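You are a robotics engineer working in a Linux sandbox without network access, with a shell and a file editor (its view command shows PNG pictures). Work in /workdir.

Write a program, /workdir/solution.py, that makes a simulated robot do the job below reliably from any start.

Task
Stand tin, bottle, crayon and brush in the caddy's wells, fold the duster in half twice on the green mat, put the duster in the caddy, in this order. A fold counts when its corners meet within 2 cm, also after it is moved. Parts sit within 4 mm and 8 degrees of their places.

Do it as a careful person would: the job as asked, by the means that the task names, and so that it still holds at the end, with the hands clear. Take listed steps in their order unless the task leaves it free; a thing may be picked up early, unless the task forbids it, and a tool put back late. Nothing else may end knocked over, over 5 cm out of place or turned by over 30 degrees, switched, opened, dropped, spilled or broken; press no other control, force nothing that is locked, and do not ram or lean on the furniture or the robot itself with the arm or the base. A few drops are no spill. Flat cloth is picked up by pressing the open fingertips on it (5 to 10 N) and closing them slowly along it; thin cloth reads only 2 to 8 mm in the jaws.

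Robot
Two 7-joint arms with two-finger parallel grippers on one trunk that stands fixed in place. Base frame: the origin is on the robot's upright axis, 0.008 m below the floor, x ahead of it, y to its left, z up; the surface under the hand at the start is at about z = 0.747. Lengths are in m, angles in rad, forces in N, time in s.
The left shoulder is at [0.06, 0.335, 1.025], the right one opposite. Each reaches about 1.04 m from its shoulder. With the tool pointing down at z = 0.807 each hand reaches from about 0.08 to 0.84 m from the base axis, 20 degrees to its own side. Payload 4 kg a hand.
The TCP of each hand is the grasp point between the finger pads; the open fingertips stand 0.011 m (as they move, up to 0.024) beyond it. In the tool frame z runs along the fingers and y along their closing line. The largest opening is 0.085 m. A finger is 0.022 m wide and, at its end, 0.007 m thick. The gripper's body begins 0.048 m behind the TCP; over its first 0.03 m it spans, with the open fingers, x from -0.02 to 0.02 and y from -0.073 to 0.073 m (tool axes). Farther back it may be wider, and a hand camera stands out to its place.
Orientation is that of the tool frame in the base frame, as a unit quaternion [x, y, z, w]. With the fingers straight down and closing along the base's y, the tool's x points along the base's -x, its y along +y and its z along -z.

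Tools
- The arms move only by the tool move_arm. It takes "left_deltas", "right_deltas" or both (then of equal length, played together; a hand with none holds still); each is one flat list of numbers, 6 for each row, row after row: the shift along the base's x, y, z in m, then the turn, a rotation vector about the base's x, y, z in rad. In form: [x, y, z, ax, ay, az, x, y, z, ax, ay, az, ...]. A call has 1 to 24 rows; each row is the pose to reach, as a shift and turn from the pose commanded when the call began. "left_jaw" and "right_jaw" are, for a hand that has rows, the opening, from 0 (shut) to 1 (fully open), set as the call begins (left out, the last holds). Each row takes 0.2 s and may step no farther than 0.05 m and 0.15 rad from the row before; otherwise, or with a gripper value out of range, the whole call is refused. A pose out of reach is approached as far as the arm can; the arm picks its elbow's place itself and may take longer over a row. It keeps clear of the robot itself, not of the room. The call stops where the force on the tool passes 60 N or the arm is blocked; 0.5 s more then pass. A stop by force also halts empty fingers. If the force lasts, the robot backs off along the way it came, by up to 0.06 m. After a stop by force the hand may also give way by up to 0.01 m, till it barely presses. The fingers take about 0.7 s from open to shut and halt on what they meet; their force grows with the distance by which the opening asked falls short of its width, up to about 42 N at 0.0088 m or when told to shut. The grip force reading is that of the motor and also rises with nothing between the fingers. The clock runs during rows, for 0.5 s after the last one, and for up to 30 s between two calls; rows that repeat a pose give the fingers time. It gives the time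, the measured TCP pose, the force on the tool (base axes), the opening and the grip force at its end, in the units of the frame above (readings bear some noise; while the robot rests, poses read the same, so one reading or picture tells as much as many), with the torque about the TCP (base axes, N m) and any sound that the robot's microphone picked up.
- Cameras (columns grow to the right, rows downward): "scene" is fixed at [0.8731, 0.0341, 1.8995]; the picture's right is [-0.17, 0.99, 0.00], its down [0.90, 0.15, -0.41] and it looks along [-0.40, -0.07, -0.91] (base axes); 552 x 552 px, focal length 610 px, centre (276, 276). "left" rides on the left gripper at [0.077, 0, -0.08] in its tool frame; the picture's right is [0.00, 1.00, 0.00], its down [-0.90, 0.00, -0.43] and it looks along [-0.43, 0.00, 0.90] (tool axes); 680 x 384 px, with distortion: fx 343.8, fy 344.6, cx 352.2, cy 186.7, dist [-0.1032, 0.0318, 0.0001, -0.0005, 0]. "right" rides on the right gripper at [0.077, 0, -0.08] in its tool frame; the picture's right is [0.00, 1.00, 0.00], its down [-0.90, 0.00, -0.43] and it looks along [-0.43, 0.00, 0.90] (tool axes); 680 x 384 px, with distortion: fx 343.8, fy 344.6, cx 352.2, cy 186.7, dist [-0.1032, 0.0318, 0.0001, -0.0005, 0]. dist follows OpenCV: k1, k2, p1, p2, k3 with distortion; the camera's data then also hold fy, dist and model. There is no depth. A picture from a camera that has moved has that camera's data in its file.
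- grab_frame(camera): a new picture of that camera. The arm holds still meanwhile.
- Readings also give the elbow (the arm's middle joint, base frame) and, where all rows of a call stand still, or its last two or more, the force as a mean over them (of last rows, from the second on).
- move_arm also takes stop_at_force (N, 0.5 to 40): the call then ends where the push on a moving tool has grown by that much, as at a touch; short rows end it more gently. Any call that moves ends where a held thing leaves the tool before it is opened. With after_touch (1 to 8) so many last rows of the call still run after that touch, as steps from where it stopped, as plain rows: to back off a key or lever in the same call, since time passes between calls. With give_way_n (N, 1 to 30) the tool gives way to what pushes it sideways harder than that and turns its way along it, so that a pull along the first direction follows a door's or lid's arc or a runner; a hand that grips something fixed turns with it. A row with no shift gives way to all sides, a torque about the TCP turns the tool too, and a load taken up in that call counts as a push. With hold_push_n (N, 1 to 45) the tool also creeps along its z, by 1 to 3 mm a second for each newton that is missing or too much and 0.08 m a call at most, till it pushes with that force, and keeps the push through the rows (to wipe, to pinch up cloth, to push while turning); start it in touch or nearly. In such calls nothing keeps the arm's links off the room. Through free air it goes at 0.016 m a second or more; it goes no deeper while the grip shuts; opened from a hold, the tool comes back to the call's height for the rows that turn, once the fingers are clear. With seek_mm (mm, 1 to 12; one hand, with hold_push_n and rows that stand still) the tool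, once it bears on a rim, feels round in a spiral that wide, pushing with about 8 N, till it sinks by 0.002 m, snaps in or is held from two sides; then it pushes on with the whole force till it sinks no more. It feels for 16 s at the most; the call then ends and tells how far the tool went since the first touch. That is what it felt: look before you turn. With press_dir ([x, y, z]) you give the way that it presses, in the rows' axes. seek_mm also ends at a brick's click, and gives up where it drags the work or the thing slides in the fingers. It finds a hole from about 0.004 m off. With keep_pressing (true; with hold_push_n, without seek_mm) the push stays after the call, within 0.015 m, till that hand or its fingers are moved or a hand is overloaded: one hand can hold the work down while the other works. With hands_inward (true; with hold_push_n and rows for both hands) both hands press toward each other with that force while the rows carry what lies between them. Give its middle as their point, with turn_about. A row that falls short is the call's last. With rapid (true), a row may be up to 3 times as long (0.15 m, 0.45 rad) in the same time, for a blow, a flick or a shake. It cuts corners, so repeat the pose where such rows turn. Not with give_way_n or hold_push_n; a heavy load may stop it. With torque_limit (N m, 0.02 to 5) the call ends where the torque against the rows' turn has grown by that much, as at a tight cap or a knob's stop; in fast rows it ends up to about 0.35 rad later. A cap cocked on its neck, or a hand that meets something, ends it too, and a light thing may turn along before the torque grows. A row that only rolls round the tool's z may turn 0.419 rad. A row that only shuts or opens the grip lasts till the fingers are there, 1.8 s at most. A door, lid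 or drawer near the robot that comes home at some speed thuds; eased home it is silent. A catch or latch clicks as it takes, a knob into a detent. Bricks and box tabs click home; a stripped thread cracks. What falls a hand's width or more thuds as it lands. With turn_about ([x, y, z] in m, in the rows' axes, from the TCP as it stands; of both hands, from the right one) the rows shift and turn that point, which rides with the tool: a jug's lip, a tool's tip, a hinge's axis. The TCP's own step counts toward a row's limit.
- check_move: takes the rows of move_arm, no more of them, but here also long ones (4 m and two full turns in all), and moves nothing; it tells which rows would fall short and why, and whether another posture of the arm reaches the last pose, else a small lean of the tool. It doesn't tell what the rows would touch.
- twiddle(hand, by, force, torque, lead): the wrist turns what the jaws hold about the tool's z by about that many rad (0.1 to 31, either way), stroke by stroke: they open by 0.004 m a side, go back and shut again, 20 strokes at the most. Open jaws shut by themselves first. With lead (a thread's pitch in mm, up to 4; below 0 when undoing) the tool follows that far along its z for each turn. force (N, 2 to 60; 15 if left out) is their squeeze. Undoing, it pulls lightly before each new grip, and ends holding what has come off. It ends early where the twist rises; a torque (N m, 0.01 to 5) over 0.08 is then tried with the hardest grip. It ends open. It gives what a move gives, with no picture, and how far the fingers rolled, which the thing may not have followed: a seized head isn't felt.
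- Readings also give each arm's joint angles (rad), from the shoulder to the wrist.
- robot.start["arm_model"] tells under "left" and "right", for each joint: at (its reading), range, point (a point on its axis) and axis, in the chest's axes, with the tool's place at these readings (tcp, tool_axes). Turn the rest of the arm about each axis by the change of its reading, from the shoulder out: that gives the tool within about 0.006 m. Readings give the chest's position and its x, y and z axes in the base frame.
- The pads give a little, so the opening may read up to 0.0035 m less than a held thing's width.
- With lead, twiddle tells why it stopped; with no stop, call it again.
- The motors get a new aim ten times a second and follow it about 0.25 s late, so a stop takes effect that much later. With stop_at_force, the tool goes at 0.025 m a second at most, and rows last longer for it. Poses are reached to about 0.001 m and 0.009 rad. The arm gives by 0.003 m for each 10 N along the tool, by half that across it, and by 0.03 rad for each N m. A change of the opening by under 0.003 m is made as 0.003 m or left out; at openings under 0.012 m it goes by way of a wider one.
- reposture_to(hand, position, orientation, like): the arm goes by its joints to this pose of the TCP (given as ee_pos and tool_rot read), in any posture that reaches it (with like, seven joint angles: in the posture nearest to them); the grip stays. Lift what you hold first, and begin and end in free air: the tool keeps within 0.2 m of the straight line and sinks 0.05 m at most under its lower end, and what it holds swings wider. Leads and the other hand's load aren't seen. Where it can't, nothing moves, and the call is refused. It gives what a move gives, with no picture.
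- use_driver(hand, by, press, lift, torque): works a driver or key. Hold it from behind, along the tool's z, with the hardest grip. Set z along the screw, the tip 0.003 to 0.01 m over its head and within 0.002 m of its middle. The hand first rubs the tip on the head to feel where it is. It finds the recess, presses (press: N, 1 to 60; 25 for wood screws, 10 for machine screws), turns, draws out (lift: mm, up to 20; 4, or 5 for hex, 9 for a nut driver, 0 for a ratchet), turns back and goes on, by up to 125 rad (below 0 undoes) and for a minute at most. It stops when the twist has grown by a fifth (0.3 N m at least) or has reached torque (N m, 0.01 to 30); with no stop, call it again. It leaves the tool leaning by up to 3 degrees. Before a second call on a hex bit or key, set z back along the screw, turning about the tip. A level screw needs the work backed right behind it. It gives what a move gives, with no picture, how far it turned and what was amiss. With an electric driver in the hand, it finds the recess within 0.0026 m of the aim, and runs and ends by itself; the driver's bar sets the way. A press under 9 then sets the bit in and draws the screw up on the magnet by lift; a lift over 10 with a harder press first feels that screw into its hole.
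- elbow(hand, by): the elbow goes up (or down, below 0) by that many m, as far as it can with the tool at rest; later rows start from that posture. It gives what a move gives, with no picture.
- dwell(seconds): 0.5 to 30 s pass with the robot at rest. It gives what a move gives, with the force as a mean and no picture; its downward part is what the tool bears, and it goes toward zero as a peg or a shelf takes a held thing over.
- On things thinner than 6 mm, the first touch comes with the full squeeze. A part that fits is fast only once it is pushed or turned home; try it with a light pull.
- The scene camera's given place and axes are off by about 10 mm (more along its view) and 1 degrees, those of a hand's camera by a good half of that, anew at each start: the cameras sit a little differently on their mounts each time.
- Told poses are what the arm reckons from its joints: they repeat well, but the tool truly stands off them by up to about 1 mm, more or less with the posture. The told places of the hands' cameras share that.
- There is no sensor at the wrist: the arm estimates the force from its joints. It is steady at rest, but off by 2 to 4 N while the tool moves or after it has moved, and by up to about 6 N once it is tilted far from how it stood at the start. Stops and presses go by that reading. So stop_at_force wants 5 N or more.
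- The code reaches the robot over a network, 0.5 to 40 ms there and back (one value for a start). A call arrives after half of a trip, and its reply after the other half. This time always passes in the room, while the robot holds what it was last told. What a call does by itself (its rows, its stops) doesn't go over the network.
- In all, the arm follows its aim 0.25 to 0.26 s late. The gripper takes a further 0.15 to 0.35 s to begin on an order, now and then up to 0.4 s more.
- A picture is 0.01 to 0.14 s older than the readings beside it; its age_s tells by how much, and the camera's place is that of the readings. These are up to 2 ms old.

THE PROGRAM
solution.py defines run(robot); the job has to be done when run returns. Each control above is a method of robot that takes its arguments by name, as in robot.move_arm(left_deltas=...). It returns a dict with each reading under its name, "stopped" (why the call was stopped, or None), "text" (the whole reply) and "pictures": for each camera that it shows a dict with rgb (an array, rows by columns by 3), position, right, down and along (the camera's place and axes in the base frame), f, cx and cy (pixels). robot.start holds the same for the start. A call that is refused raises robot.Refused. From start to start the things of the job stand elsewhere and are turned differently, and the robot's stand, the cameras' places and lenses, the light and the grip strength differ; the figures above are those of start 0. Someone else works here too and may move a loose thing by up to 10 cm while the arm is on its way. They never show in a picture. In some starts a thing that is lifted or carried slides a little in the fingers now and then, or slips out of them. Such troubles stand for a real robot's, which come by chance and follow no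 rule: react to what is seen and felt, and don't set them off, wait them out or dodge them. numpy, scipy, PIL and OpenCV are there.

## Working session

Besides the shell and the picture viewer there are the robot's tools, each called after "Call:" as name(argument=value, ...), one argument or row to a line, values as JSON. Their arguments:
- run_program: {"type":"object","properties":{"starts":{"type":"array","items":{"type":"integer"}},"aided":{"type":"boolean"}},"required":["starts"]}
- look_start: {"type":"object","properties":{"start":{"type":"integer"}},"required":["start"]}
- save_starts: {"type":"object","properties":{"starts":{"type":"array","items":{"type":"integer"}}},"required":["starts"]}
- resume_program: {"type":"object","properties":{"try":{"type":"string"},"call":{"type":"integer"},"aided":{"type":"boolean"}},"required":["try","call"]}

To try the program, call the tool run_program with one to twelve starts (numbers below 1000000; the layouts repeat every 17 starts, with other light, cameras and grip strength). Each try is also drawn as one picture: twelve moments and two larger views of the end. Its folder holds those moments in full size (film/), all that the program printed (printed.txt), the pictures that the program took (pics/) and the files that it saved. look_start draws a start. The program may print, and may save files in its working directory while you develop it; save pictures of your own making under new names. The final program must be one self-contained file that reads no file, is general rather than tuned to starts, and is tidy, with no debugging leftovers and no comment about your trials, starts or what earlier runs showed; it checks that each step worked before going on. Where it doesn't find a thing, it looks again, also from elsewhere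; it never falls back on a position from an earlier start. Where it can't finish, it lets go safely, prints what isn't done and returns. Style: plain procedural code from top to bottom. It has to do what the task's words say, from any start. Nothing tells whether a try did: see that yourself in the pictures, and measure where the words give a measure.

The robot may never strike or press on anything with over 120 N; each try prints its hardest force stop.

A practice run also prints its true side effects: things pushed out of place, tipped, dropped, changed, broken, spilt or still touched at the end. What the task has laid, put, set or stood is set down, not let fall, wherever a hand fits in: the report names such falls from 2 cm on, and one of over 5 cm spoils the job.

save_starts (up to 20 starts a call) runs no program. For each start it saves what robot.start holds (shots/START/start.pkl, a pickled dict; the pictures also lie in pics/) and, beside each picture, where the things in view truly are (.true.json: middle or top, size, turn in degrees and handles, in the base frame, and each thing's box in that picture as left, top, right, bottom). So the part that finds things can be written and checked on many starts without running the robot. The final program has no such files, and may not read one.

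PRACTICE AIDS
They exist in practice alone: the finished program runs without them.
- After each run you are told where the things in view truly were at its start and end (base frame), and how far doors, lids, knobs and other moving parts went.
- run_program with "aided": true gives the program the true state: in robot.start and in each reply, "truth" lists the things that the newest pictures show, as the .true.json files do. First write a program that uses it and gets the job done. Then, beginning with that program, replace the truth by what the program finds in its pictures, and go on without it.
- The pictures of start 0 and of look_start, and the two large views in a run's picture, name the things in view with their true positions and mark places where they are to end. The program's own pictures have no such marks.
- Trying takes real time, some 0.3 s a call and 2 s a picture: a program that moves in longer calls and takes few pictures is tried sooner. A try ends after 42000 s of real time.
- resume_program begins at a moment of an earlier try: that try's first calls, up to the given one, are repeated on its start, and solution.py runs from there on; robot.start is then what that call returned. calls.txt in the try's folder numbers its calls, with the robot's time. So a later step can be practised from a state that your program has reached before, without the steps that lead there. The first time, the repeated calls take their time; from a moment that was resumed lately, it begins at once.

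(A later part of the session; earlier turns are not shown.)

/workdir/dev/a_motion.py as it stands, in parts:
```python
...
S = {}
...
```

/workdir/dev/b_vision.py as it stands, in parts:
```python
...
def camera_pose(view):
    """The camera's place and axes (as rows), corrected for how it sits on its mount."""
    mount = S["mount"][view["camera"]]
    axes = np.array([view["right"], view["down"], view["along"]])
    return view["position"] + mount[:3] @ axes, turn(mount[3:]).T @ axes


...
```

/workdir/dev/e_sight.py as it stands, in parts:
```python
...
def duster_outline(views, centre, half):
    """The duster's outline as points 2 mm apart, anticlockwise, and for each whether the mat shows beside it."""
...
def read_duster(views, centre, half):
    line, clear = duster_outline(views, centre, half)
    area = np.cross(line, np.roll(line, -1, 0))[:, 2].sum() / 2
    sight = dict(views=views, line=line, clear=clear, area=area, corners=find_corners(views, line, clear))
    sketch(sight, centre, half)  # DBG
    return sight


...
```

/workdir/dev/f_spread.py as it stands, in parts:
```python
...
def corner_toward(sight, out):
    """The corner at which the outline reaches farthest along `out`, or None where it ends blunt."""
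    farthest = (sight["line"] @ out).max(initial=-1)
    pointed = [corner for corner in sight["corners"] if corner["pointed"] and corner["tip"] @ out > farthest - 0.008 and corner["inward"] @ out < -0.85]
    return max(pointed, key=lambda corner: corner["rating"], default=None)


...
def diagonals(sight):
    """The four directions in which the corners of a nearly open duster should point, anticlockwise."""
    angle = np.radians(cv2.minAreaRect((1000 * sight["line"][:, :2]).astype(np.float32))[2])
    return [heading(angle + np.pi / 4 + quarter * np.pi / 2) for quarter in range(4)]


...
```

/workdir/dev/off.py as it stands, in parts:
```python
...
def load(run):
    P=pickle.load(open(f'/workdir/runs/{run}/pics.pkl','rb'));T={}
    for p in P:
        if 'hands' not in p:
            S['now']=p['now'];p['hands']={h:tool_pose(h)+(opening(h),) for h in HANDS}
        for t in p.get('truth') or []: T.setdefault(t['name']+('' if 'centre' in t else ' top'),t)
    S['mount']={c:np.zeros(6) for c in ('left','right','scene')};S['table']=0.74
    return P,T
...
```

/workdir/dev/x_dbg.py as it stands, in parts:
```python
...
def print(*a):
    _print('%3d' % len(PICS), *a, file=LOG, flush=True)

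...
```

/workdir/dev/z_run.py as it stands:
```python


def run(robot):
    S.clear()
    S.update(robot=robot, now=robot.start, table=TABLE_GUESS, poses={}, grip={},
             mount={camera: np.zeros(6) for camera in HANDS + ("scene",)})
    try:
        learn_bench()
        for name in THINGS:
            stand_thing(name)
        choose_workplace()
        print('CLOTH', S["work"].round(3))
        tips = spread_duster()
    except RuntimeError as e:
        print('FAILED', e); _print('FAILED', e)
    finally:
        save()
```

View /workdir/dev/m0.png

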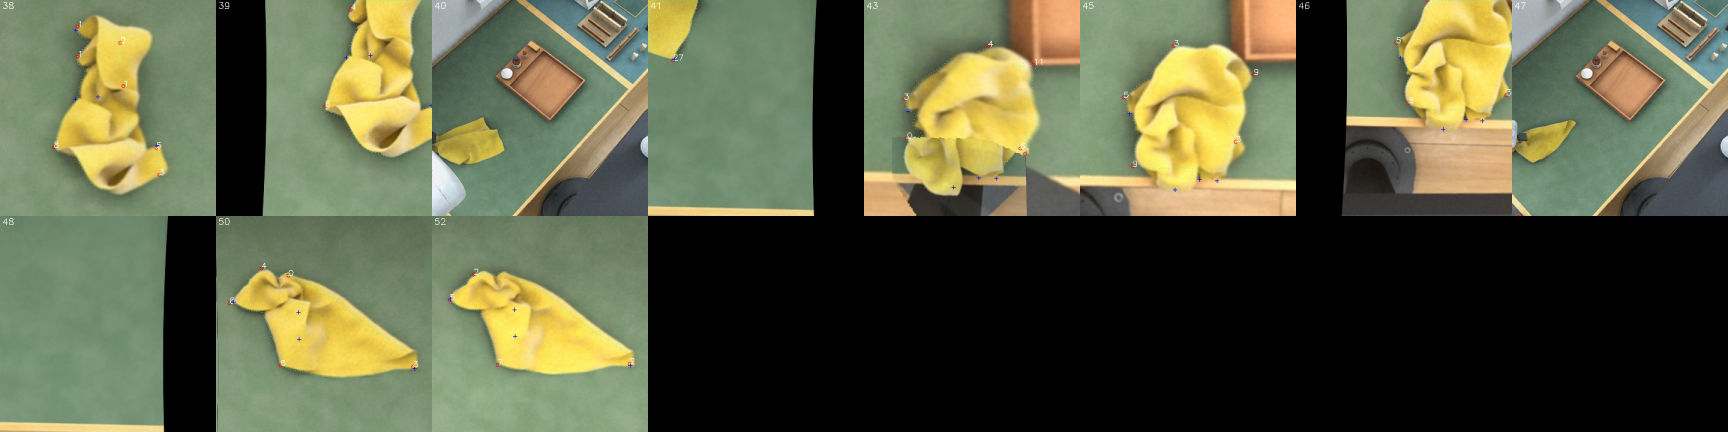

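View /workdir/dev/t.png

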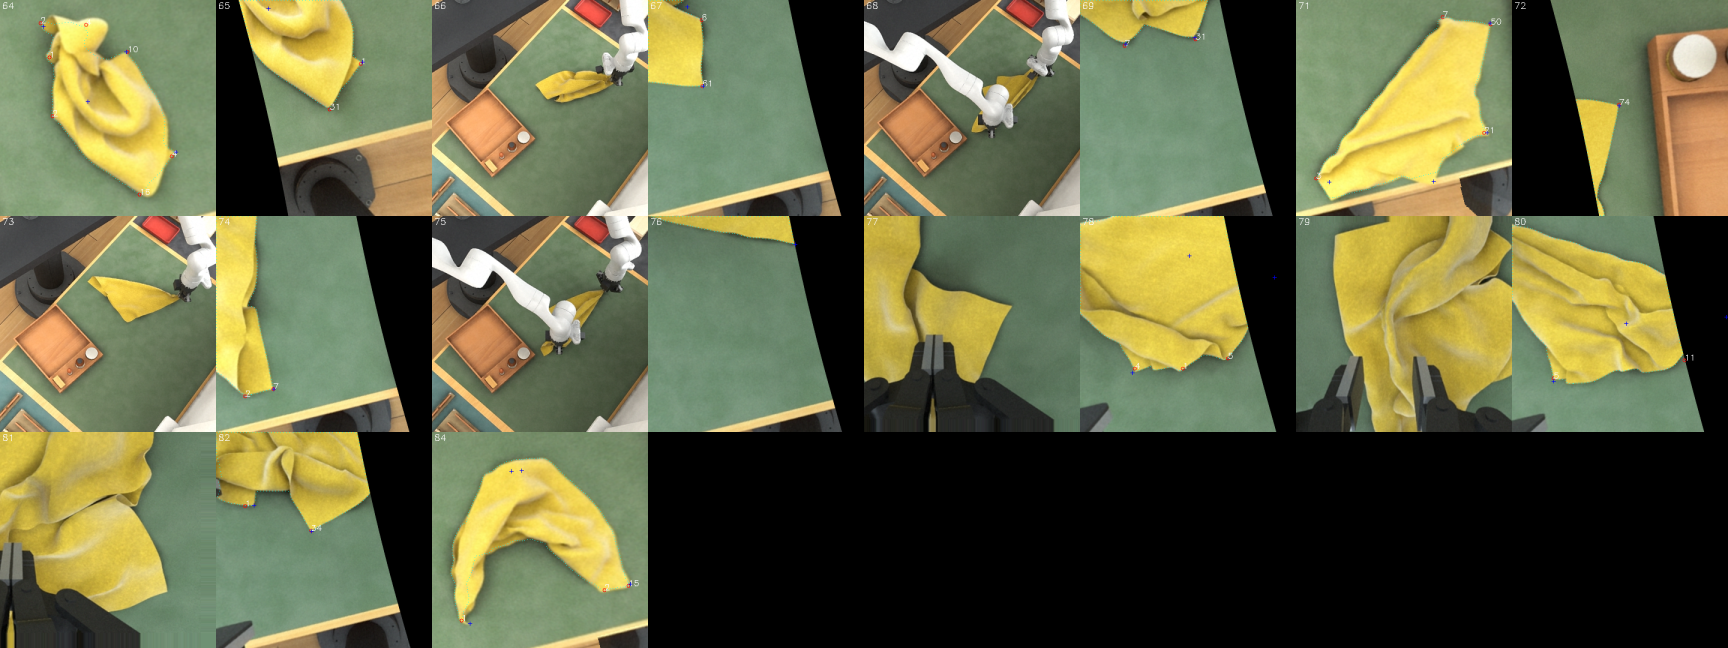

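```bash
cd /workdir; cat > dev/t9.py <<'P'
exec(open('/workdir/dev/off.py').read())
def sketch(*a): pass
for run in ['013_start10','016_start10','017_start10','019_start10','020_start10','025_start0','025_start12']:
    P,T=load(run)
    for i,p in enumerate(P[:-1]):
        if 'see_duster' in p['tag'] and p['camera']=='left':
            S.update(p['S']); t=[e for e in (p['truth']+P[i+1]['truth']) if e['name']=='duster'][0]
            if t['lies_open']<.65: continue
            c=np.array(t['centre']); oc=np.array(t['own_corners'])
            s=read_duster(P[i:i+2],c,.3); L=[duster_outline([v],c,.3)[0] for v in P[i:i+2]]
            cams=[camera_pose(v)[0] for v in P[i:i+2]]
            row=[]
            for out in diagonals(s):
                e=s['line'][np.argmax(s['line']@out)]
                sl=[((e-cam)@out)/(cam[2]-S['table']) for cam in cams]
                h=((L[0]@out).max()-(L[1]@out).max())/(sl[0]-sl[1])
                k=np.linalg.norm(oc-e,axis=1).argmin(); cc=corner_toward(s,out)
                row.append('%s h%3.0f true%3.0f d%3.0f'%('P' if cc else '-',h*1000,1000*(oc[k,2]-S['table']),1000*np.linalg.norm((oc[k]-e)[:2])))
            print(run,i+2,' | '.join(row))
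P
python3 dev/t9.py
```

```text
013_start10 8 - h  4 true  3 d  4 | P h 13 true  1 d 22 | P h  2 true  1 d  1 | - h  5 true  1 d 31
016_start10 4 - h -2 true  1 d  4 | - h 20 true 23 d  7 | P h -0 true  1 d  2 | - h 16 true  5 d 24
017_start10 2 - h -2 true  1 d  4 | - h 20 true 23 d  9 | P h -1 true  1 d  1 | - h 15 true  5 d 24
017_start10 10 - h  2 true  5 d  1 | P h 12 true 14 d  5 | P h -0 true  1 d  2 | - h 32 true 10 d 19
017_start10 15 - h  5 true  9 d  1 | P h 12 true 14 d  3 | P h -1 true  1 d  1 | P h  7 true  2 d 29
019_start10 2 - h  6 true  3 d  3 | - h 14 true  1 d 23 | P h  3 true  1 d  2 | - h  3 true  1 d 31
019_start10 5 P h  1 true  3 d  4 | - h 12 true  1 d 22 | P h  1 true  1 d  1 | P h -3 true  1 d  3
019_start10 8 P h -0 true  3 d  4 | - h -3 true  1 d 29 | P h  1 true  1 d  2 | P h -4 true  1 d  3
020_start10 2 - h  6 true  3 d  3 | - h 14 true  1 d 23 | P h  3 true  1 d  2 | - h  3 true  1 d 31
020_start10 16 P h  2 true  3 d  4 | - h 11 true  1 d 19 | P h  3 true  3 d  2 | - h  5 true  1 d 33
025_start0 47 P h  6 true  4 d  3 | P h  2 true  1 d  5 | P h  6 true  4 d  4 | - h 17 true 18 d 11
025_start12 45 P h  9 true 10 d  6 | - h-12 true 23 d  3 | P h 10 true 12 d  3 | P h -1 true  1 d  2
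```

```bash
cd /workdir && ls -la dev && wc -l dev/*.py && cat dev/mk.sh dev/v.sh dev/l.sh dev/sub.py && cat dev/a_motion.py
```

```text
total 104200
drwxr-xr-x 2 agent agent     4096 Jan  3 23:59 .
drwxr-xr-x 8 agent agent     4096 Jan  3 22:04 ..
-rw-r--r-- 1 agent agent    11312 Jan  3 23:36 a_motion.py
-rw-r--r-- 1 agent agent    14745 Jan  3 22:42 b_vision.py
-rw-r--r-- 1 agent agent    10340 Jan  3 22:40 c_things.py
-rw-r--r-- 1 agent agent     2076 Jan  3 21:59 cal.pkl
-rw-r--r-- 1 agent agent    21179 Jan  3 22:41 d_stand.py
-rw-r--r-- 1 agent agent     2271 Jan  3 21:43 e1.py
-rw-r--r-- 1 agent agent      902 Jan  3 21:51 e2.py
-rw-r--r-- 1 agent agent     1498 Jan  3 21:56 e3.py
-rw-r--r-- 1 agent agent     5395 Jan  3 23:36 e_sight.py
-rw-r--r-- 1 agent agent    13656 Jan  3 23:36 f_spread.py
-rw-r--r-- 1 agent agent 99292111 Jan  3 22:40 held.pkl
-rwxr-xr-x 1 agent agent      290 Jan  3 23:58 l.sh
-rwxr-xr-x 1 agent agent      201 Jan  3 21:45 last.sh
-rw-r--r-- 1 agent agent   661190 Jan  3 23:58 m0.png
-rw-r--r-- 1 agent agent  2781468 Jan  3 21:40 m1.png
-rw-r--r-- 1 agent agent  2535658 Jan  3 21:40 m2.png
-rw-r--r-- 1 agent agent      760 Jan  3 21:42 meas.py
-rwxr-xr-x 1 agent agent      131 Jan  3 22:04 mk.sh
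-rw-r--r-- 1 agent agent      401 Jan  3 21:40 mont.py
-rw-r--r-- 1 agent agent     1224 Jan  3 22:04 off.py
-rw-r--r-- 1 agent agent      408 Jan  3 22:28 sub.py
-rw-r--r-- 1 agent agent  1210877 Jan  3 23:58 t.png
-rw-r--r-- 1 agent agent     1669 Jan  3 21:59 t1.py
-rw-r--r-- 1 agent agent     2278 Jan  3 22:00 t2.py
-rw-r--r-- 1 agent agent      969 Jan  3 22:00 t3.py
-rw-r--r-- 1 agent agent     1407 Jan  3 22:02 t4.py
-rw-r--r-- 1 agent agent      208 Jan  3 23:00 t5.py
-rw-r--r-- 1 agent agent     2540 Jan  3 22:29 t6.py
-rw-r--r-- 1 agent agent     1073 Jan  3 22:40 t7.py
-rw-r--r-- 1 agent agent     1016 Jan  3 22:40 t8.py
-rw-r--r-- 1 agent agent     1162 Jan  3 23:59 t9.py
-rw-r--r-- 1 agent agent      589 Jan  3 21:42 tile.py
-rwxr-xr-x 1 agent agent      612 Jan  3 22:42 v.sh
-rw-r--r-- 1 agent agent     4352 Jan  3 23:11 x_dbg.py
-rw-r--r-- 1 agent agent     2501 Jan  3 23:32 y1.py
-rw-r--r-- 1 agent agent      484 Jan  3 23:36 z_run.py
   267 dev/a_motion.py
   279 dev/b_vision.py
   188 dev/c_things.py
   401 dev/d_stand.py
    33 dev/e1.py
    19 dev/e2.py
    26 dev/e3.py
    90 dev/e_sight.py
   267 dev/f_spread.py
    16 dev/meas.py
     7 dev/mont.py
    20 dev/off.py
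     7 dev/sub.py
    30 dev/t1.py
    35 dev/t2.py
    13 dev/t3.py
    20 dev/t4.py
     5 dev/t5.py
    51 dev/t6.py
    16 dev/t7.py
    18 dev/t8.py
    19 dev/t9.py
    11 dev/tile.py
    66 dev/x_dbg.py
    42 dev/y1.py
    17 dev/z_run.py
  1963 total
#!/bin/bash
cd /workdir; cat dev/[a-h]_*.py dev/x_dbg.py ${1:-dev/z_run.py} > solution.py; python3 -m py_compile solution.py; date
#!/bin/bash
# v.sh [run] [ncols] [scale] [first] [last]
cd /workdir; R=${1:-$(ls -d runs/* | tail -1)}; [ -d "$R" ] || R=runs/$R; python3 - "$R" ${2:-4} ${3:-1} ${4:-0} ${5:-9999} <<'P'
import sys,glob,cv2,numpy as np
R,nc,sc,a,b=sys.argv[1],int(sys.argv[2]),float(sys.argv[3]),int(sys.argv[4]),int(sys.argv[5])
ims=[cv2.imread(f) for f in sorted(glob.glob(R+'/d[0-9]*.png')) if a<=int(f.split('/d')[-1][:3])<=b]
ims+=[np.zeros_like(ims[0])]*(-len(ims)%nc)
o=np.vstack([np.hstack(ims[i:i+nc]) for i in range(0,len(ims),nc)]);cv2.imwrite('dev/t.png',cv2.resize(o,None,fx=sc,fy=sc,interpolation=cv2.INTER_AREA))
P
#!/bin/bash
# cloth part of the log, short
cd /workdir; R=${1:-$(ls -d runs/* | tail -1)}; [ -d "$R" ] || R=runs/$R
(grep -q CLOTH $R/log.txt && sed -n '/CLOTH/,$p' $R/log.txt || cat $R/log.txt) | sed 's/ gf.*q \[[^]]*\]//' | grep -Ev "${2:-duster area|  corner |peek}" | cut -c1-${3:-170}
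def sub(f,a,b):
    f='/workdir/dev/'+f;s=open(f).read(); assert s.count(a)==1,(f,a[:60],s.count(a)); open(f,'w').write(s.replace(a,b))
def redef(f,name,b):
    import re
    f='/workdir/dev/'+f;s=open(f).read();m=re.search(r'^def %s\(.*?(?=\n\n\n|\n*\Z)'%name,s,re.S|re.M);assert m,name
    t=s[:m.start()]+b.strip('\n')+s[m.end():] if b else s[:m.start()]+s[m.end():].lstrip('\n')
    open(f,'w').write(t)
import cv2
import numpy as np
from scipy import ndimage
from scipy.optimize import least_squares
from scipy.spatial.transform import Rotation

HANDS = ("left", "right")
SHOULDER = {"left": np.array([0.06, 0.335, 1.025]), "right": np.array([0.06, -0.335, 1.025])}
SENSE = {"left": -1.0, "right": 1.0}
UP = np.array([0.0, 0.0, 1.0])
JAW = 0.085
UPPER_ARM, FOREARM, WRIST_BACK = 0.4208, 0.3143, 0.3095

TABLE_GUESS = 0.745
MAT_HALF = np.array([0.338, 0.42])
CADDY_HALF = np.array([0.114, 0.147])
CADDY_TOP, WELL_FLOOR, TRAY_FLOOR = 0.026, 0.012, 0.005
TRAY, TRAY_HALF = np.array([0.0, -0.033, 0.0]), 0.108
WELL_ROW = 0.114
SIDE = 0.314
PINCH = 0.044
PRESS = dict(hold_push_n=7, press_dir=[0, 0, -1])

# well: its place along the caddy's row; rim: that well's outline; core: half the rectangle that the
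# profile is swept round; profile: (height, radius, colour of the band that begins there), from the foot up.
THINGS = {
    "tin": dict(well=-0.0797, rim=(0, 0, 0.025), core=(0, 0), profile=[
        (0, 0.0224, "metal"), (0.003, 0.0241, "yellow"), (0.0178, 0.0239, "metal"), (0.0285, 0.0238, "metal")]),
    "bottle": dict(well=-0.0177, rim=(0, 0, 0.018), core=(0, 0), profile=[
        (0, 0.0168, "brown"), (0.0174, 0.0173, "white"), (0.0438, 0.0172, "brown"), (0.052, 0.0166, "brown"),
        (0.062, 0.0075, "brown"), (0.066, 0.010, "black"), (0.078, 0.010, "grey")]),
    "crayon": dict(well=0.0343, rim=(0, 0, 0.010), core=(0, 0), profile=[
        (0, 0.009, "orange"), (0.0169, 0.0093, "white"), (0.0414, 0.0092, "orange"), (0.057, 0.009, "orange"), (0.066, 0.0036, "orange")]),
    "brush": dict(well=0.0903, rim=(0.013, 0.026, 0), core=(0.022, 0.009), profile=[
        (0, 0.0006, "black"), (0.0173, 0.003, "tan"), (0.032, 0.003, "tan")]),
}

S = {}


def unit(v):
    v = np.asarray(v, float)
    return v / (np.linalg.norm(v, axis=-1, keepdims=True) + 1e-12)


def heading(angle):
    return np.array([np.cos(angle), np.sin(angle), 0.0])


def bearing(v):
    return float(np.arctan2(v[1], v[0]))


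def wrap(angle, period=2 * np.pi):
    return (angle + period / 2) % period - period / 2


def turn(vector):
    return Rotation.from_rotvec(vector).as_matrix()


def at_height(point, height):
    return np.array([point[0], point[1], S["table"] + height])


def tool_axes(yaw, lean=0.0, roll=0.0):
    """Tool pointing down with its camera on the side `yaw`; `lean` swings the fingertips to that side."""
    return turn([0, 0, yaw]) @ turn([0, -lean, 0]) @ turn([roll, 0, 0]) @ np.diag([1.0, -1.0, -1.0])


def tip_reach(width):
    """How far the fingertips stand beyond the TCP at this opening."""
    return np.sqrt(0.0575 ** 2 - (width / 2 - 0.0055) ** 2) - 0.033


def tool_pose(hand):
    return np.array(S["now"][hand + "_ee_pos"]), Rotation.from_quat(S["now"][hand + "_tool_rot"]).as_matrix()


def opening(hand):
    return S["now"][hand + "_gripper_width"]


def split_turn(axes):
    """The yaw of the tool and the swing that takes it out of the vertical."""
    swing = np.cross(-UP, axes[:, 2])
    swing = unit(swing) * np.arctan2(np.linalg.norm(swing), -axes[2, 2])
    return bearing(turn(-swing) @ axes[:, 0]), swing


def wrist_yaw(hand):
    """The tool's yaw, counted on through the turns that the last joint has made."""
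    yaw = split_turn(tool_pose(hand)[1])[0]
    joints = S["now"][hand + "_joint angles"]
    rough = bearing(tool_pose(hand)[0] - SHOULDER[hand]) + SENSE[hand] * (joints[6] + 0.25)
    return rough + wrap(yaw - rough)


def is_at(hand, place, axes):
    now, held = tool_pose(hand)
    return np.linalg.norm(now - place) < 0.008 and np.abs(held - axes).max() < 0.05


def waymarks(hand, path):
    """The hand's pose and those of the path as (x, y, z, yaw, swing), the yaw taking the way round that the wrist allows."""
    place, axes = tool_pose(hand)
    marks = [np.r_[place, wrist_yaw(hand), split_turn(axes)[1]]]
    for place, axes in path:
        yaw, swing = split_turn(axes)
        middle = bearing(place - SHOULDER[hand]) + SENSE[hand] * 0.25
        change = wrap(yaw - marks[-1][3])
        marks.append(np.r_[place, marks[-1][3] + change if abs(change) < 0.3 else middle + wrap(yaw - middle), swing])
    return marks


def pose_at(mark):
    return mark[:3], turn(mark[4:]) @ tool_axes(mark[3])


def move(speed=0.2, jaws=None, wait=0, **named):
    """Take each named hand through its list of (position, axes); other names go to move_arm as they are.

    Tells whether the hands got there."""
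    paths = {hand: named.pop(hand) for hand in HANDS if hand in named}
    begin = {hand: tool_pose(hand) for hand in paths}
    keys = {hand: waymarks(hand, path) for hand, path in paths.items()}
    rows = {hand: [] for hand in paths}
    for leg in range(len(next(iter(paths.values())))):
        steps = {hand: keys[hand][leg + 1] - keys[hand][leg] for hand in paths}
        count = max(max(np.linalg.norm(d[:3]) / (0.2 * speed), (abs(d[3]) + np.linalg.norm(d[4:])) / 0.14) for d in steps.values())
        count = max(1, int(np.ceil(count)))
        for hand in paths:
            rows[hand] += [keys[hand][leg] + steps[hand] * i / count for i in range(1, count + 1)]
    for hand in paths:
        rows[hand] += [keys[hand][-1]] * wait
        rows[hand] = [pose_at(mark) for mark in rows[hand]]
    for first in range(0, len(rows[hand]), 24):
        call = dict(named)
        for hand in paths:
            part = rows[hand][first:first + 24]
            call[hand + "_deltas"] = [float(v) for place, axes in part for v in
                                      np.r_[place - begin[hand][0], Rotation.from_matrix(axes @ begin[hand][1].T).as_rotvec()]]
            begin[hand] = part[-1]
            if jaws and hand in jaws:
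                call[hand + "_jaw"] = float(np.clip(jaws[hand] / JAW, 0, 1))
        S["now"] = S["robot"].move_arm(**call)
        trace(paths)  # DBG
        pressing = "hold_push_n" in named
        if S["now"]["stopped"] or not (pressing or all(is_at(hand, *begin[hand]) for hand in paths)):
            [say('  !stop' if S["now"]["stopped"] else '  !short %s' % begin[hand][0].round(3), hand) for hand in paths if not S["now"]["stopped"] or 'as was asked' not in S["now"]["stopped"]]  # DBG
            return False
    return True


def go(hand, place, axes, width=None, **options):
    return move(jaws=None if width is None else {hand: width}, **{hand: [(place, axes)]}, **options)


def shift(hand, by, **options):
    place, axes = tool_pose(hand)
    return go(hand, place + by, axes, **options)


def set_jaw(hand, width, wait=4, **options):
    return shift(hand, 0.0, width=width, wait=wait, **options)


def arm_angles(hand, place, axes):
    """The elbow's bend and the wrist's roll, bend and twist at this tool pose, with the elbow up."""
    to_wrist = place - WRIST_BACK * axes[:, 2] - SHOULDER[hand]
    length, out = np.linalg.norm(to_wrist), bearing(to_wrist)
    elbow = np.arccos(np.clip((length ** 2 - UPPER_ARM ** 2 - FOREARM ** 2) / (2 * UPPER_ARM * FOREARM), -1, 1))
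    slope = np.arcsin(to_wrist[2] / length) - np.arcsin(UPPER_ARM * np.sin(elbow) / length)
    forearm, side = np.cos(slope) * heading(out) + np.sin(slope) * UP, heading(out + np.pi / 2)
    hinge = unit(np.cross(forearm, axes[:, 2]))
    return (elbow, np.arctan2(np.cross(side, hinge) @ forearm, side @ hinge), np.arccos(forearm @ axes[:, 2]),
            np.arctan2(axes[:, 0] @ hinge, axes[:, 0] @ np.cross(axes[:, 2], hinge)))


def in_reach(hand, place, axes):
    """Whether the arm gets there with its elbow bent and its wrist bent down, off the stops."""
    elbow, roll, bend, _ = arm_angles(hand, place, axes)
    return 0.47 < elbow < 2.3 and abs(roll) < 1.7 and 0.25 < bend < 1.8


def outward(hand, place, lean):
    """The swing that leans the fingertips away from this hand's shoulder."""
    return turn(lean * np.cross(heading(bearing(place - SHOULDER[hand])), UP))


def reaching(hand, place, axes):
    """These axes, leaned outward or inward as little as lets the arm reach the place."""
    leaned = [outward(hand, place, lean) @ axes for lean in sorted(np.arange(-8, 18) * 0.05, key=abs)]
    return next((each for each in leaned if in_reach(hand, place, each)), axes)


def viewpoint(hand, target, distance, yaw=None, lean=0.0):
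    """A tool pose from which the hand's camera sees the target clear of the fingers."""
    yaw = bearing(target - SHOULDER[hand]) if yaw is None else yaw
    for more in sorted(np.arange(-6, 18) * 0.05, key=lambda each: abs(each - lean) + (each > 0.84)):
        axes = outward(hand, target, more) @ tool_axes(yaw)
        place = target - axes @ (np.array([0.077, 0, -0.08]) + distance * unit([-0.33, 0, 0.944]))
        place[2] = max(place[2], S["table"] + 0.135)
        if in_reach(hand, place, axes):
            break
    return place, axes


def is_cramped(hand):
    """Whether the arm has drifted into a posture with its elbow down or its wrist bent over."""
    joints = S["now"][hand + "_joint angles"]
    return joints[5] < 0.1 or max(abs(joints[2]), abs(joints[4])) > 1.9


def reposture(hand, place, axes):
    """Go to a pose by the joints, into the posture with the elbow up and the wrist bent down."""
    out = bearing(place - SHOULDER[hand])
    like = [SENSE[hand] * out, 0.8, 0.0, 1.2, 0.0, 1.1, SENSE[hand] * wrap(split_turn(axes)[0] - out) - 0.25]
    try:
        S["now"] = S["robot"].reposture_to(hand=hand, position=place.tolist(), like=like,
                                           orientation=Rotation.from_matrix(axes).as_quat().tolist())
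        say('  !reposture', hand)  # DBG
    except S["robot"].Refused:
        pass


def travel(hand, place, axes, width=None):
    """Take an empty hand to a pose by a way over all that stands on the mat."""
    now, held = tool_pose(hand)
    clear = S["table"] + 0.135
    if now[2] < clear - 0.005:
        go(hand, at_height(now, 0.135), held)
    over = np.array([place[0], place[1], max(place[2], clear)])
    if is_cramped(hand) or not go(hand, over, axes, width, speed=0.24, wait=1) and not S["now"]["stopped"]:
        reposture(hand, over + 0.04 * UP, axes)
        return go(hand, place, axes, width, wait=1)
    return is_at(hand, place, axes) or go(hand, place, axes, wait=1)


def travel_both(poses, width):
    """Take both empty hands to their poses at once, so that neither stands in the other's way."""
    low = {hand: [(at_height(tool_pose(hand)[0], 0.135), tool_pose(hand)[1])] for hand in HANDS if tool_pose(hand)[0][2] < S["table"] + 0.13}
    if low:
        move(**low)
    if any(map(is_cramped, HANDS)) or not move(speed=0.24, jaws={hand: width for hand in HANDS}, wait=1, **{hand: [poses[hand]] for hand in HANDS}):
        park("left")
        for hand in HANDS[::-1]:
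            travel(hand, *poses[hand], width)


def settle(hand, place, axes):
    """Bring the hand to a pose close by as exactly as it reads."""
    for _ in range(3):
        go(hand, place, axes, speed=0.08, wait=2)
        if np.linalg.norm((tool_pose(hand)[0] - place)[:2]) < 0.0004:
            break


def park(hand):
    """Put a hand out of the other's way."""
    place, axes = at_height([0.30, -0.56 * SENSE[hand]], 0.32), tool_axes(0.0)
    if not is_at(hand, place, axes):
        travel(hand, place, axes, JAW)


def other_hand(hand):
    return HANDS[hand == "left"]
```

```bash
cd /workdir && cat dev/b_vision.py
```

```text
# ---------------------------------------------------------------- pictures

def look(camera):
    """A new picture, with the pose of the hand that took it."""
    reply = S["robot"].grab_frame(camera=camera)
    view = dict(reply["pictures"][camera], camera=camera)
    view["hands"] = {hand: tool_pose(hand) + (opening(hand),) for hand in HANDS}
    keep(view, reply)  # DBG
    return view


def camera_pose(view):
    """The camera's place and axes (as rows), corrected for how it sits on its mount."""
    mount = S["mount"][view["camera"]]
    axes = np.array([view["right"], view["down"], view["along"]])
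    return view["position"] + mount[:3] @ axes, turn(mount[3:]).T @ axes


def lens(view):
    matrix = np.array([[view["f"], 0, view["cx"] - 0.5], [0, view.get("fy", view["f"]), view["cy"] - 0.5], [0, 0, 1]])
    return matrix, np.array(view.get("dist", np.zeros(5)), float)


def project(view, points):
    place, axes = camera_pose(view)
    matrix, (k1, k2, p1, p2, k3) = lens(view)
    local = (np.asarray(points) - place) @ axes.T
    depth = np.maximum(local[..., 2], 0.005)
    x, y = np.clip(local[..., 0] / depth, -3, 3), np.clip(local[..., 1] / depth, -3, 3)
    r = x * x + y * y
    bulge = 1 + r * (k1 + r * (k2 + r * k3))
    return np.stack([matrix[0, 2] + matrix[0, 0] * (x * bulge + 2 * p1 * x * y + p2 * (r + 2 * x * x)),
                     matrix[1, 2] + matrix[1, 1] * (y * bulge + 2 * p2 * x * y + p1 * (r + 2 * y * y))], -1)


def sample(image, pixels):
    """The image's values at these pixels, zero outside it."""
    grid = np.asarray(pixels, np.float32)
    flat = grid.reshape(-1, 2)
    padded = np.pad(flat, ((0, -len(flat) % 1024), (0, 0))).reshape(-1, 1024, 2)
    values = cv2.remap(np.asarray(image, np.float32), padded, None, cv2.INTER_LINEAR)
    return values.reshape((-1,) + image.shape[2:])[:len(flat)].reshape(grid.shape[:-1] + image.shape[2:])


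def finger_parts(width):
    """The gripper as convex pieces, in tool axes."""
    tip, inner = tip_reach(width), width / 2
    levels = [(0.011, inner, inner + 0.008, tip), (0.011, inner, inner + 0.016, tip - 0.016), (0.012, inner, inner + 0.018, tip - 0.036)]
    links = [(0.015, inner, inner + 0.034, tip - 0.036), (0.02, inner, inner + 0.036, tip - 0.045), (0.02, 0.0, 0.073, -0.07), (0.02, 0.0, 0.073, -0.08)]
    return [np.array([[sx * x, side * y, z] for x, y0, y1, z in part for sx in (-1, 1) for y in (y0, y1)])
            for side in (-1, 1) for part in (levels, links)]


def unhidden(view):
    """1 where no gripper stands in the way in this picture."""
    if "unhidden" not in view:
        hidden = np.zeros(view["rgb"].shape[:2], np.uint8)
        for hand, (place, axes, width) in view["hands"].items():
            parts = finger_parts(width)
            if hand != view["camera"]:
                parts += [np.array([[x, y, z] for x in (-0.045, 0.095) for y in (-0.05, 0.05) for z in (-0.07, -0.36)])]
            for part in parts:
                points = place + part @ axes.T
                if hand == view["camera"] or ((points - view["position"]) @ view["along"]).min() > 0.02:
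                    cv2.fillConvexPoly(hidden, cv2.convexHull(project(view, points).astype(np.int32)), 1)
        view["unhidden"] = 1.0 - cv2.dilate(hidden, np.ones((9, 9))).astype(np.float32)
    return view["unhidden"]


def colours(view):
    """Masks of the colours that the mat and the things of the job have."""
    if "colours" not in view:
        rgb = cv2.GaussianBlur(view["rgb"].astype(np.float32) / 255, (0, 0), 0.7)
        hue, sat, value = cv2.split(cv2.cvtColor(rgb, cv2.COLOR_RGB2HSV))
        hue = np.where(hue > 330, hue - 360, hue)
        green = (hue > 80) & (hue < 168) & (sat > 0.1)
        level = np.median(value[green]) if green.sum() > 2000 else 0.5
        view["colours"] = {
            "green": green & (value > 0.3 * level),
            "yellow": (hue > 41) & (hue < 72) & ((sat > 0.45) | (sat > 0.15) & (value > 1.3 * level)),
            "cloth": (hue > 38) & (hue < 70) & (sat > 0.15),
            "tan": np.where(value < 0.97, (hue > 29) & (hue < 46), (hue > 35) & (hue < 58)) & (sat > 0.28) & (value > 0.9 * level),
            "caddy": (hue > 10) & (hue < 33) & (sat > 0.25),
            "brown": (hue > 2) & (hue < 36) & (sat > 0.3) & (value < 1.2 * level),
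            "orange": (hue > 5) & (hue < 28) & (sat > 0.35) & (value > 0.85 * level),
            "white": (sat < 0.22) & (value > 1.15 * level) & ~(green & (value < 1.5 * level)) | (sat < 0.1) & (value > 0.9 * level),
            "grey": (sat < 0.35) & ~green,
            "black": (value < 0.9 * level) & (sat < 0.42) & ~green | (value < 0.35 * level)}
        view["colours"]["metal"] = view["colours"]["white"] | view["colours"]["grey"] & (value > 0.8 * level)
    return view["colours"]


def level_grid(centre, half, step, height):
    """A square of points at this height over the mat; rows run along x, columns along y."""
    offsets = np.arange(-half, half, step)
    x, y = np.meshgrid(centre[0] + offsets, centre[1] + offsets, indexing="ij")
    return np.stack([x, y, np.full_like(x, S["table"] + height)], -1)


def colour_map(views, colour, grid):
    """For each grid point, the share of the views that show it in this colour, and whether any shows it."""
    hits, seen = 0.0, 0.0
    for view in views:
        pixels = project(view, grid)
        hits = hits + sample(colours(view)[colour] * unhidden(view), pixels)
        seen = seen + sample(unhidden(view), pixels)
    return hits / np.maximum(seen, 0.5), seen > 0.5


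def largest_patch(mask):
    labels, count = ndimage.label(mask)
    return labels == 1 + np.argmax(np.bincount(labels.ravel())[1:]) if count else np.zeros(mask.shape, bool)


def local(frame, points):
    """Base points in a level frame (x, y, yaw) that lies on the mat."""
    return (np.asarray(points) - at_height(frame, 0)) @ turn([0, 0, frame[2]])


def placed(frame, points):
    """Points of a level frame (x, y, yaw) in the base frame."""
    return at_height(frame, 0) + np.asarray(points, float) @ turn([0, 0, frame[2]]).T


def find_edges(image, pixels, normals, reach, falling=False):
    """The clearest colour step within `reach` pixels along each normal, and its size."""
    offsets = np.arange(-reach - 1.5, reach + 1.51, 0.5)
    across = normals[:, None] * offsets[:, None]
    along = normals[:, None, ::-1] * [1, -1]
    profile = sum(sample(image, pixels[:, None] + across + k * along) for k in (-1, 0, 1)) / 3
    steps = profile[:, :-4] - profile[:, 4:]
    steps = steps if falling else np.linalg.norm(steps, axis=-1)
    offsets = offsets[2:-2]
    peaks = (steps[:, 1:-1] >= steps[:, :-2]) & (steps[:, 1:-1] >= steps[:, 2:])
    liking = np.sqrt(np.maximum(steps[:, 1:-1], 0)) * peaks * np.exp(-0.5 * (offsets[1:-1] / reach) ** 2)
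    best, each = 1 + liking.argmax(1), np.arange(len(pixels))
    before, size, after = steps[each, best - 1], steps[each, best], steps[each, best + 1]
    fine = np.clip(0.25 * (after - before) / np.maximum(2 * size - before - after, 1e-3), -0.25, 0.25)
    return pixels + normals * (offsets[best] + fine)[:, None], size * (liking.max(1) > 0)


def picture_normals(view, points, tangents):
    """Where the points fall in the picture, and the direction to the right of their tangents there."""
    pixels = project(view, points)
    return pixels, unit(project(view, points + 0.0005 * tangents) - pixels)[:, ::-1] * [-1, 1]


# ---------------------------------------------------------------- mat, caddy and cameras

def outline(half_x, half_y, radius, z, spacing):
    """Points and tangents anticlockwise round a rectangle whose corners are rounded with this radius."""
    points, tangents = [], []
    for quarter, (sx, sy) in enumerate([(1, 1), (-1, 1), (-1, -1), (1, -1)]):
        corner = np.array([sx * half_x, sy * half_y, z])
        count = int(np.ceil(radius * np.pi / 2 / spacing))
        for angle in (quarter + (np.arange(count) + 0.5) / max(count, 1)) * np.pi / 2:
            points.append(corner + radius * heading(angle))
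            tangents.append(heading(angle + np.pi / 2))
        length = 2 * (half_y if quarter % 2 else half_x)
        count = int(length / spacing)
        for part in (np.arange(count) + 0.5) / max(count, 1):
            tangents.append(heading((quarter + 2) * np.pi / 2))
            points.append(corner + radius * heading((quarter + 1) * np.pi / 2) + part * length * tangents[-1])
    return np.array(points), np.array(tangents)


def caddy_edges():
    """The edges of the caddy's top face, each with the face on the left of its tangent."""
    points, tangents = outline(*CADDY_HALF, 0, CADDY_TOP, 0.008)
    holes = [(TRAY, outline(TRAY_HALF, TRAY_HALF, 0, CADDY_TOP, 0.008))]
    holes += [([thing["well"], WELL_ROW, 0], outline(*thing["rim"], CADDY_TOP, 0.003)) for thing in THINGS.values()]
    return (np.vstack([points] + [rim[0] + centre for centre, rim in holes]),
            np.vstack([tangents] + [-rim[1] for _, rim in holes]))


def match_caddy(view, frame, search):
    """The caddy's edges in this picture, sought up to `search` pixels from where the frame puts them."""
    points, tangents = caddy_edges()
    pixels, normals = picture_normals(view, placed(frame, points), tangents @ turn([0, 0, frame[2]]).T)
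    red = view["rgb"][..., 0].astype(np.float32)
    soft = cv2.GaussianBlur(red, (0, 0), 1.2)
    slopes = np.dstack(np.gradient(soft)[::-1]) * unhidden(view)[..., None]
    arms = pixels - np.median(pixels, 0)
    steps = np.arange(-search, search + 1, 2.0)
    shifts = np.stack(np.meshgrid(steps, steps), -1).reshape(-1, 1, 2)
    warps = [(0, 0)] if search < 15 else [(grow, twist) for grow in (-0.06, -0.03, 0, 0.03, 0.06) for twist in (-0.015, 0.015)]
    best = -1.0
    for grow, twist in warps:
        warped = pixels + grow * arms + twist * arms[:, ::-1] * [-1, 1]
        scores = np.clip(-(sample(slopes, warped[::2] + shifts) * normals[::2]).sum(-1), 0, 6).sum(1)
        if scores.max() > best:
            best, guess = scores.max(), warped + shifts[scores.argmax()]
    x, y = np.clip(arms / 200, -3, 3).T
    one, zero = np.ones_like(x), np.zeros_like(x)
    flow = np.array([[one, zero, x, y, zero, zero, x * x, x * y], [zero, one, zero, zero, x, y, x * y, y * y]]).transpose(2, 0, 1)
    lever = (normals[:, :, None] * flow).sum(1)
    for reach in (5, 3, 2, 2):
        seen = (sample(unhidden(view), guess + 4 * normals) > 0.99) & (sample(unhidden(view), guess - 4 * normals) > 0.99)
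        found, size = find_edges(red, guess, normals, reach, falling=True)
        errors = ((found - guess) * normals).sum(1)
        weights = seen * (size > 7) / (1 + (3 * errors / reach) ** 2)
        guess = guess + flow @ np.linalg.solve(lever.T @ (weights[:, None] * lever) + 0.1 * np.eye(8), lever.T @ (weights * errors))
    good = seen & (size > 7) & (np.abs(errors) < 1.0)
    return dict(view=view, points=points[good], pixels=found[good], normals=normals[good], share=good.sum() / max(seen.sum(), 60))


def edge_errors(matches, frame):
    return np.concatenate([((project(m["view"], placed(frame, m["points"])) - m["pixels"]) * m["normals"]).sum(1) for m in matches])


def fit_caddy(view, frame, search):
    """The caddy's frame from its edges in this picture, and the share of them that was found."""
    match = match_caddy(view, frame, search)
    if len(match["points"]) > 20:
        frame = least_squares(lambda f: edge_errors([match], f), frame, loss="soft_l1", x_scale=0.005).x
    return frame, match["share"]


def calibrate(views, frame, felt=None):
    """Work out the cameras' mounts, the mat's height (unless it was felt) and the caddy's frame from these pictures of the caddy."""
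    cameras = sorted({view["camera"] for view in views})

    def misfit(values, matches):
        S["table"] = felt or values[3]
        S["mount"].update(zip(cameras, values[4:].reshape(-1, 6)))
        return np.r_[edge_errors(matches, values), values[4:] / np.tile(np.repeat([0.005, 0.009], 3), len(cameras)) * 2]

    values = np.concatenate([frame, [S["table"]]] + [S["mount"][camera] for camera in cameras])
    for search in (36, 16, 4):
        matches = [match for match in (match_caddy(view, values, search) for view in views) if match["share"] > 0.6]
        if len(matches) < 3:
            return None
        values = least_squares(misfit, values, args=(matches,), loss="soft_l1", f_scale=2.0, x_scale=0.005).x
        spread = np.median(np.abs(misfit(values, matches)))
    return values[:3] if spread < 0.6 and len(matches) >= len(views) - 1 else None


def rough_caddy(views):
    """The caddy's frame, but for a half turn, as that of a patch of its colour and size with green round it."""
    grid = level_grid(S["mat"], 0.6, 0.004, 0.02)
    on_mat = (np.abs(local(S["mat"], grid)[..., :2]) < MAT_HALF + 0.01).all(-1)
    wood = (colour_map(views, "caddy", grid)[0] * on_mat - colour_map(views, "green", grid)[0]).astype(np.float32)
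    best = (0.0, None)
    for yaw in np.radians(np.arange(0, 180, 2)):
        out = (np.abs(local([0, 0, yaw], level_grid([0, 0], 0.22, 0.004, 0))[..., :2]) - CADDY_HALF).max(-1)
        pattern = (out < 0) * (0.3 + (out > -0.02)) - (out > 0.004) * (out < 0.024)
        scores = cv2.filter2D(wood, -1, (pattern / np.abs(pattern).sum()).astype(np.float32), borderType=cv2.BORDER_CONSTANT)
        if scores.max() > max(best[0], 0.3):
            best = (scores.max(), np.r_[grid.reshape(-1, 3)[scores.argmax(), :2], yaw])
    return best[1]


def find_caddy(view):
    """The caddy's frame from a picture that shows it whole, or None."""
    rough = rough_caddy([view])
    if rough is None:
        return None
    frame, share = max((fit_caddy(view, rough + [0, 0, half_turn], 20) for half_turn in (0, np.pi)), key=lambda fit: fit[1])
    return frame if share > 0.5 else None


def find_mat(views):
    """The mat's frame, from its near and its left edge: x points away from the robot."""
    grid = level_grid([0.6, 0.0], 0.9, 0.004, 0.0)
    share, seen = colour_map(views, "green", grid)
    patch = ndimage.binary_fill_holes(largest_patch(ndimage.binary_opening(share > 0.4, np.ones((4, 4)))))
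    if patch.sum() < 10000:
        return None
    border = grid[patch & ndimage.binary_dilation(seen & ~patch)]

    def straightness(yaw):
        return sum((np.histogram(line, np.arange(-1.3, 1.3, 0.008))[0] ** 2.0).sum() for line in local([0, 0, yaw], border).T[:2])

    yaw = max(np.radians(np.arange(-44.75, 45, 0.5)), key=straightness)
    spread = local([0, 0, yaw], grid[patch])
    middle = placed([0, 0, yaw], [np.percentile(spread[:, 0], 0.2) + MAT_HALF[0], np.percentile(spread[:, 1], 99.8) - MAT_HALF[1], 0])
    return np.array([middle[0], middle[1], yaw])
```

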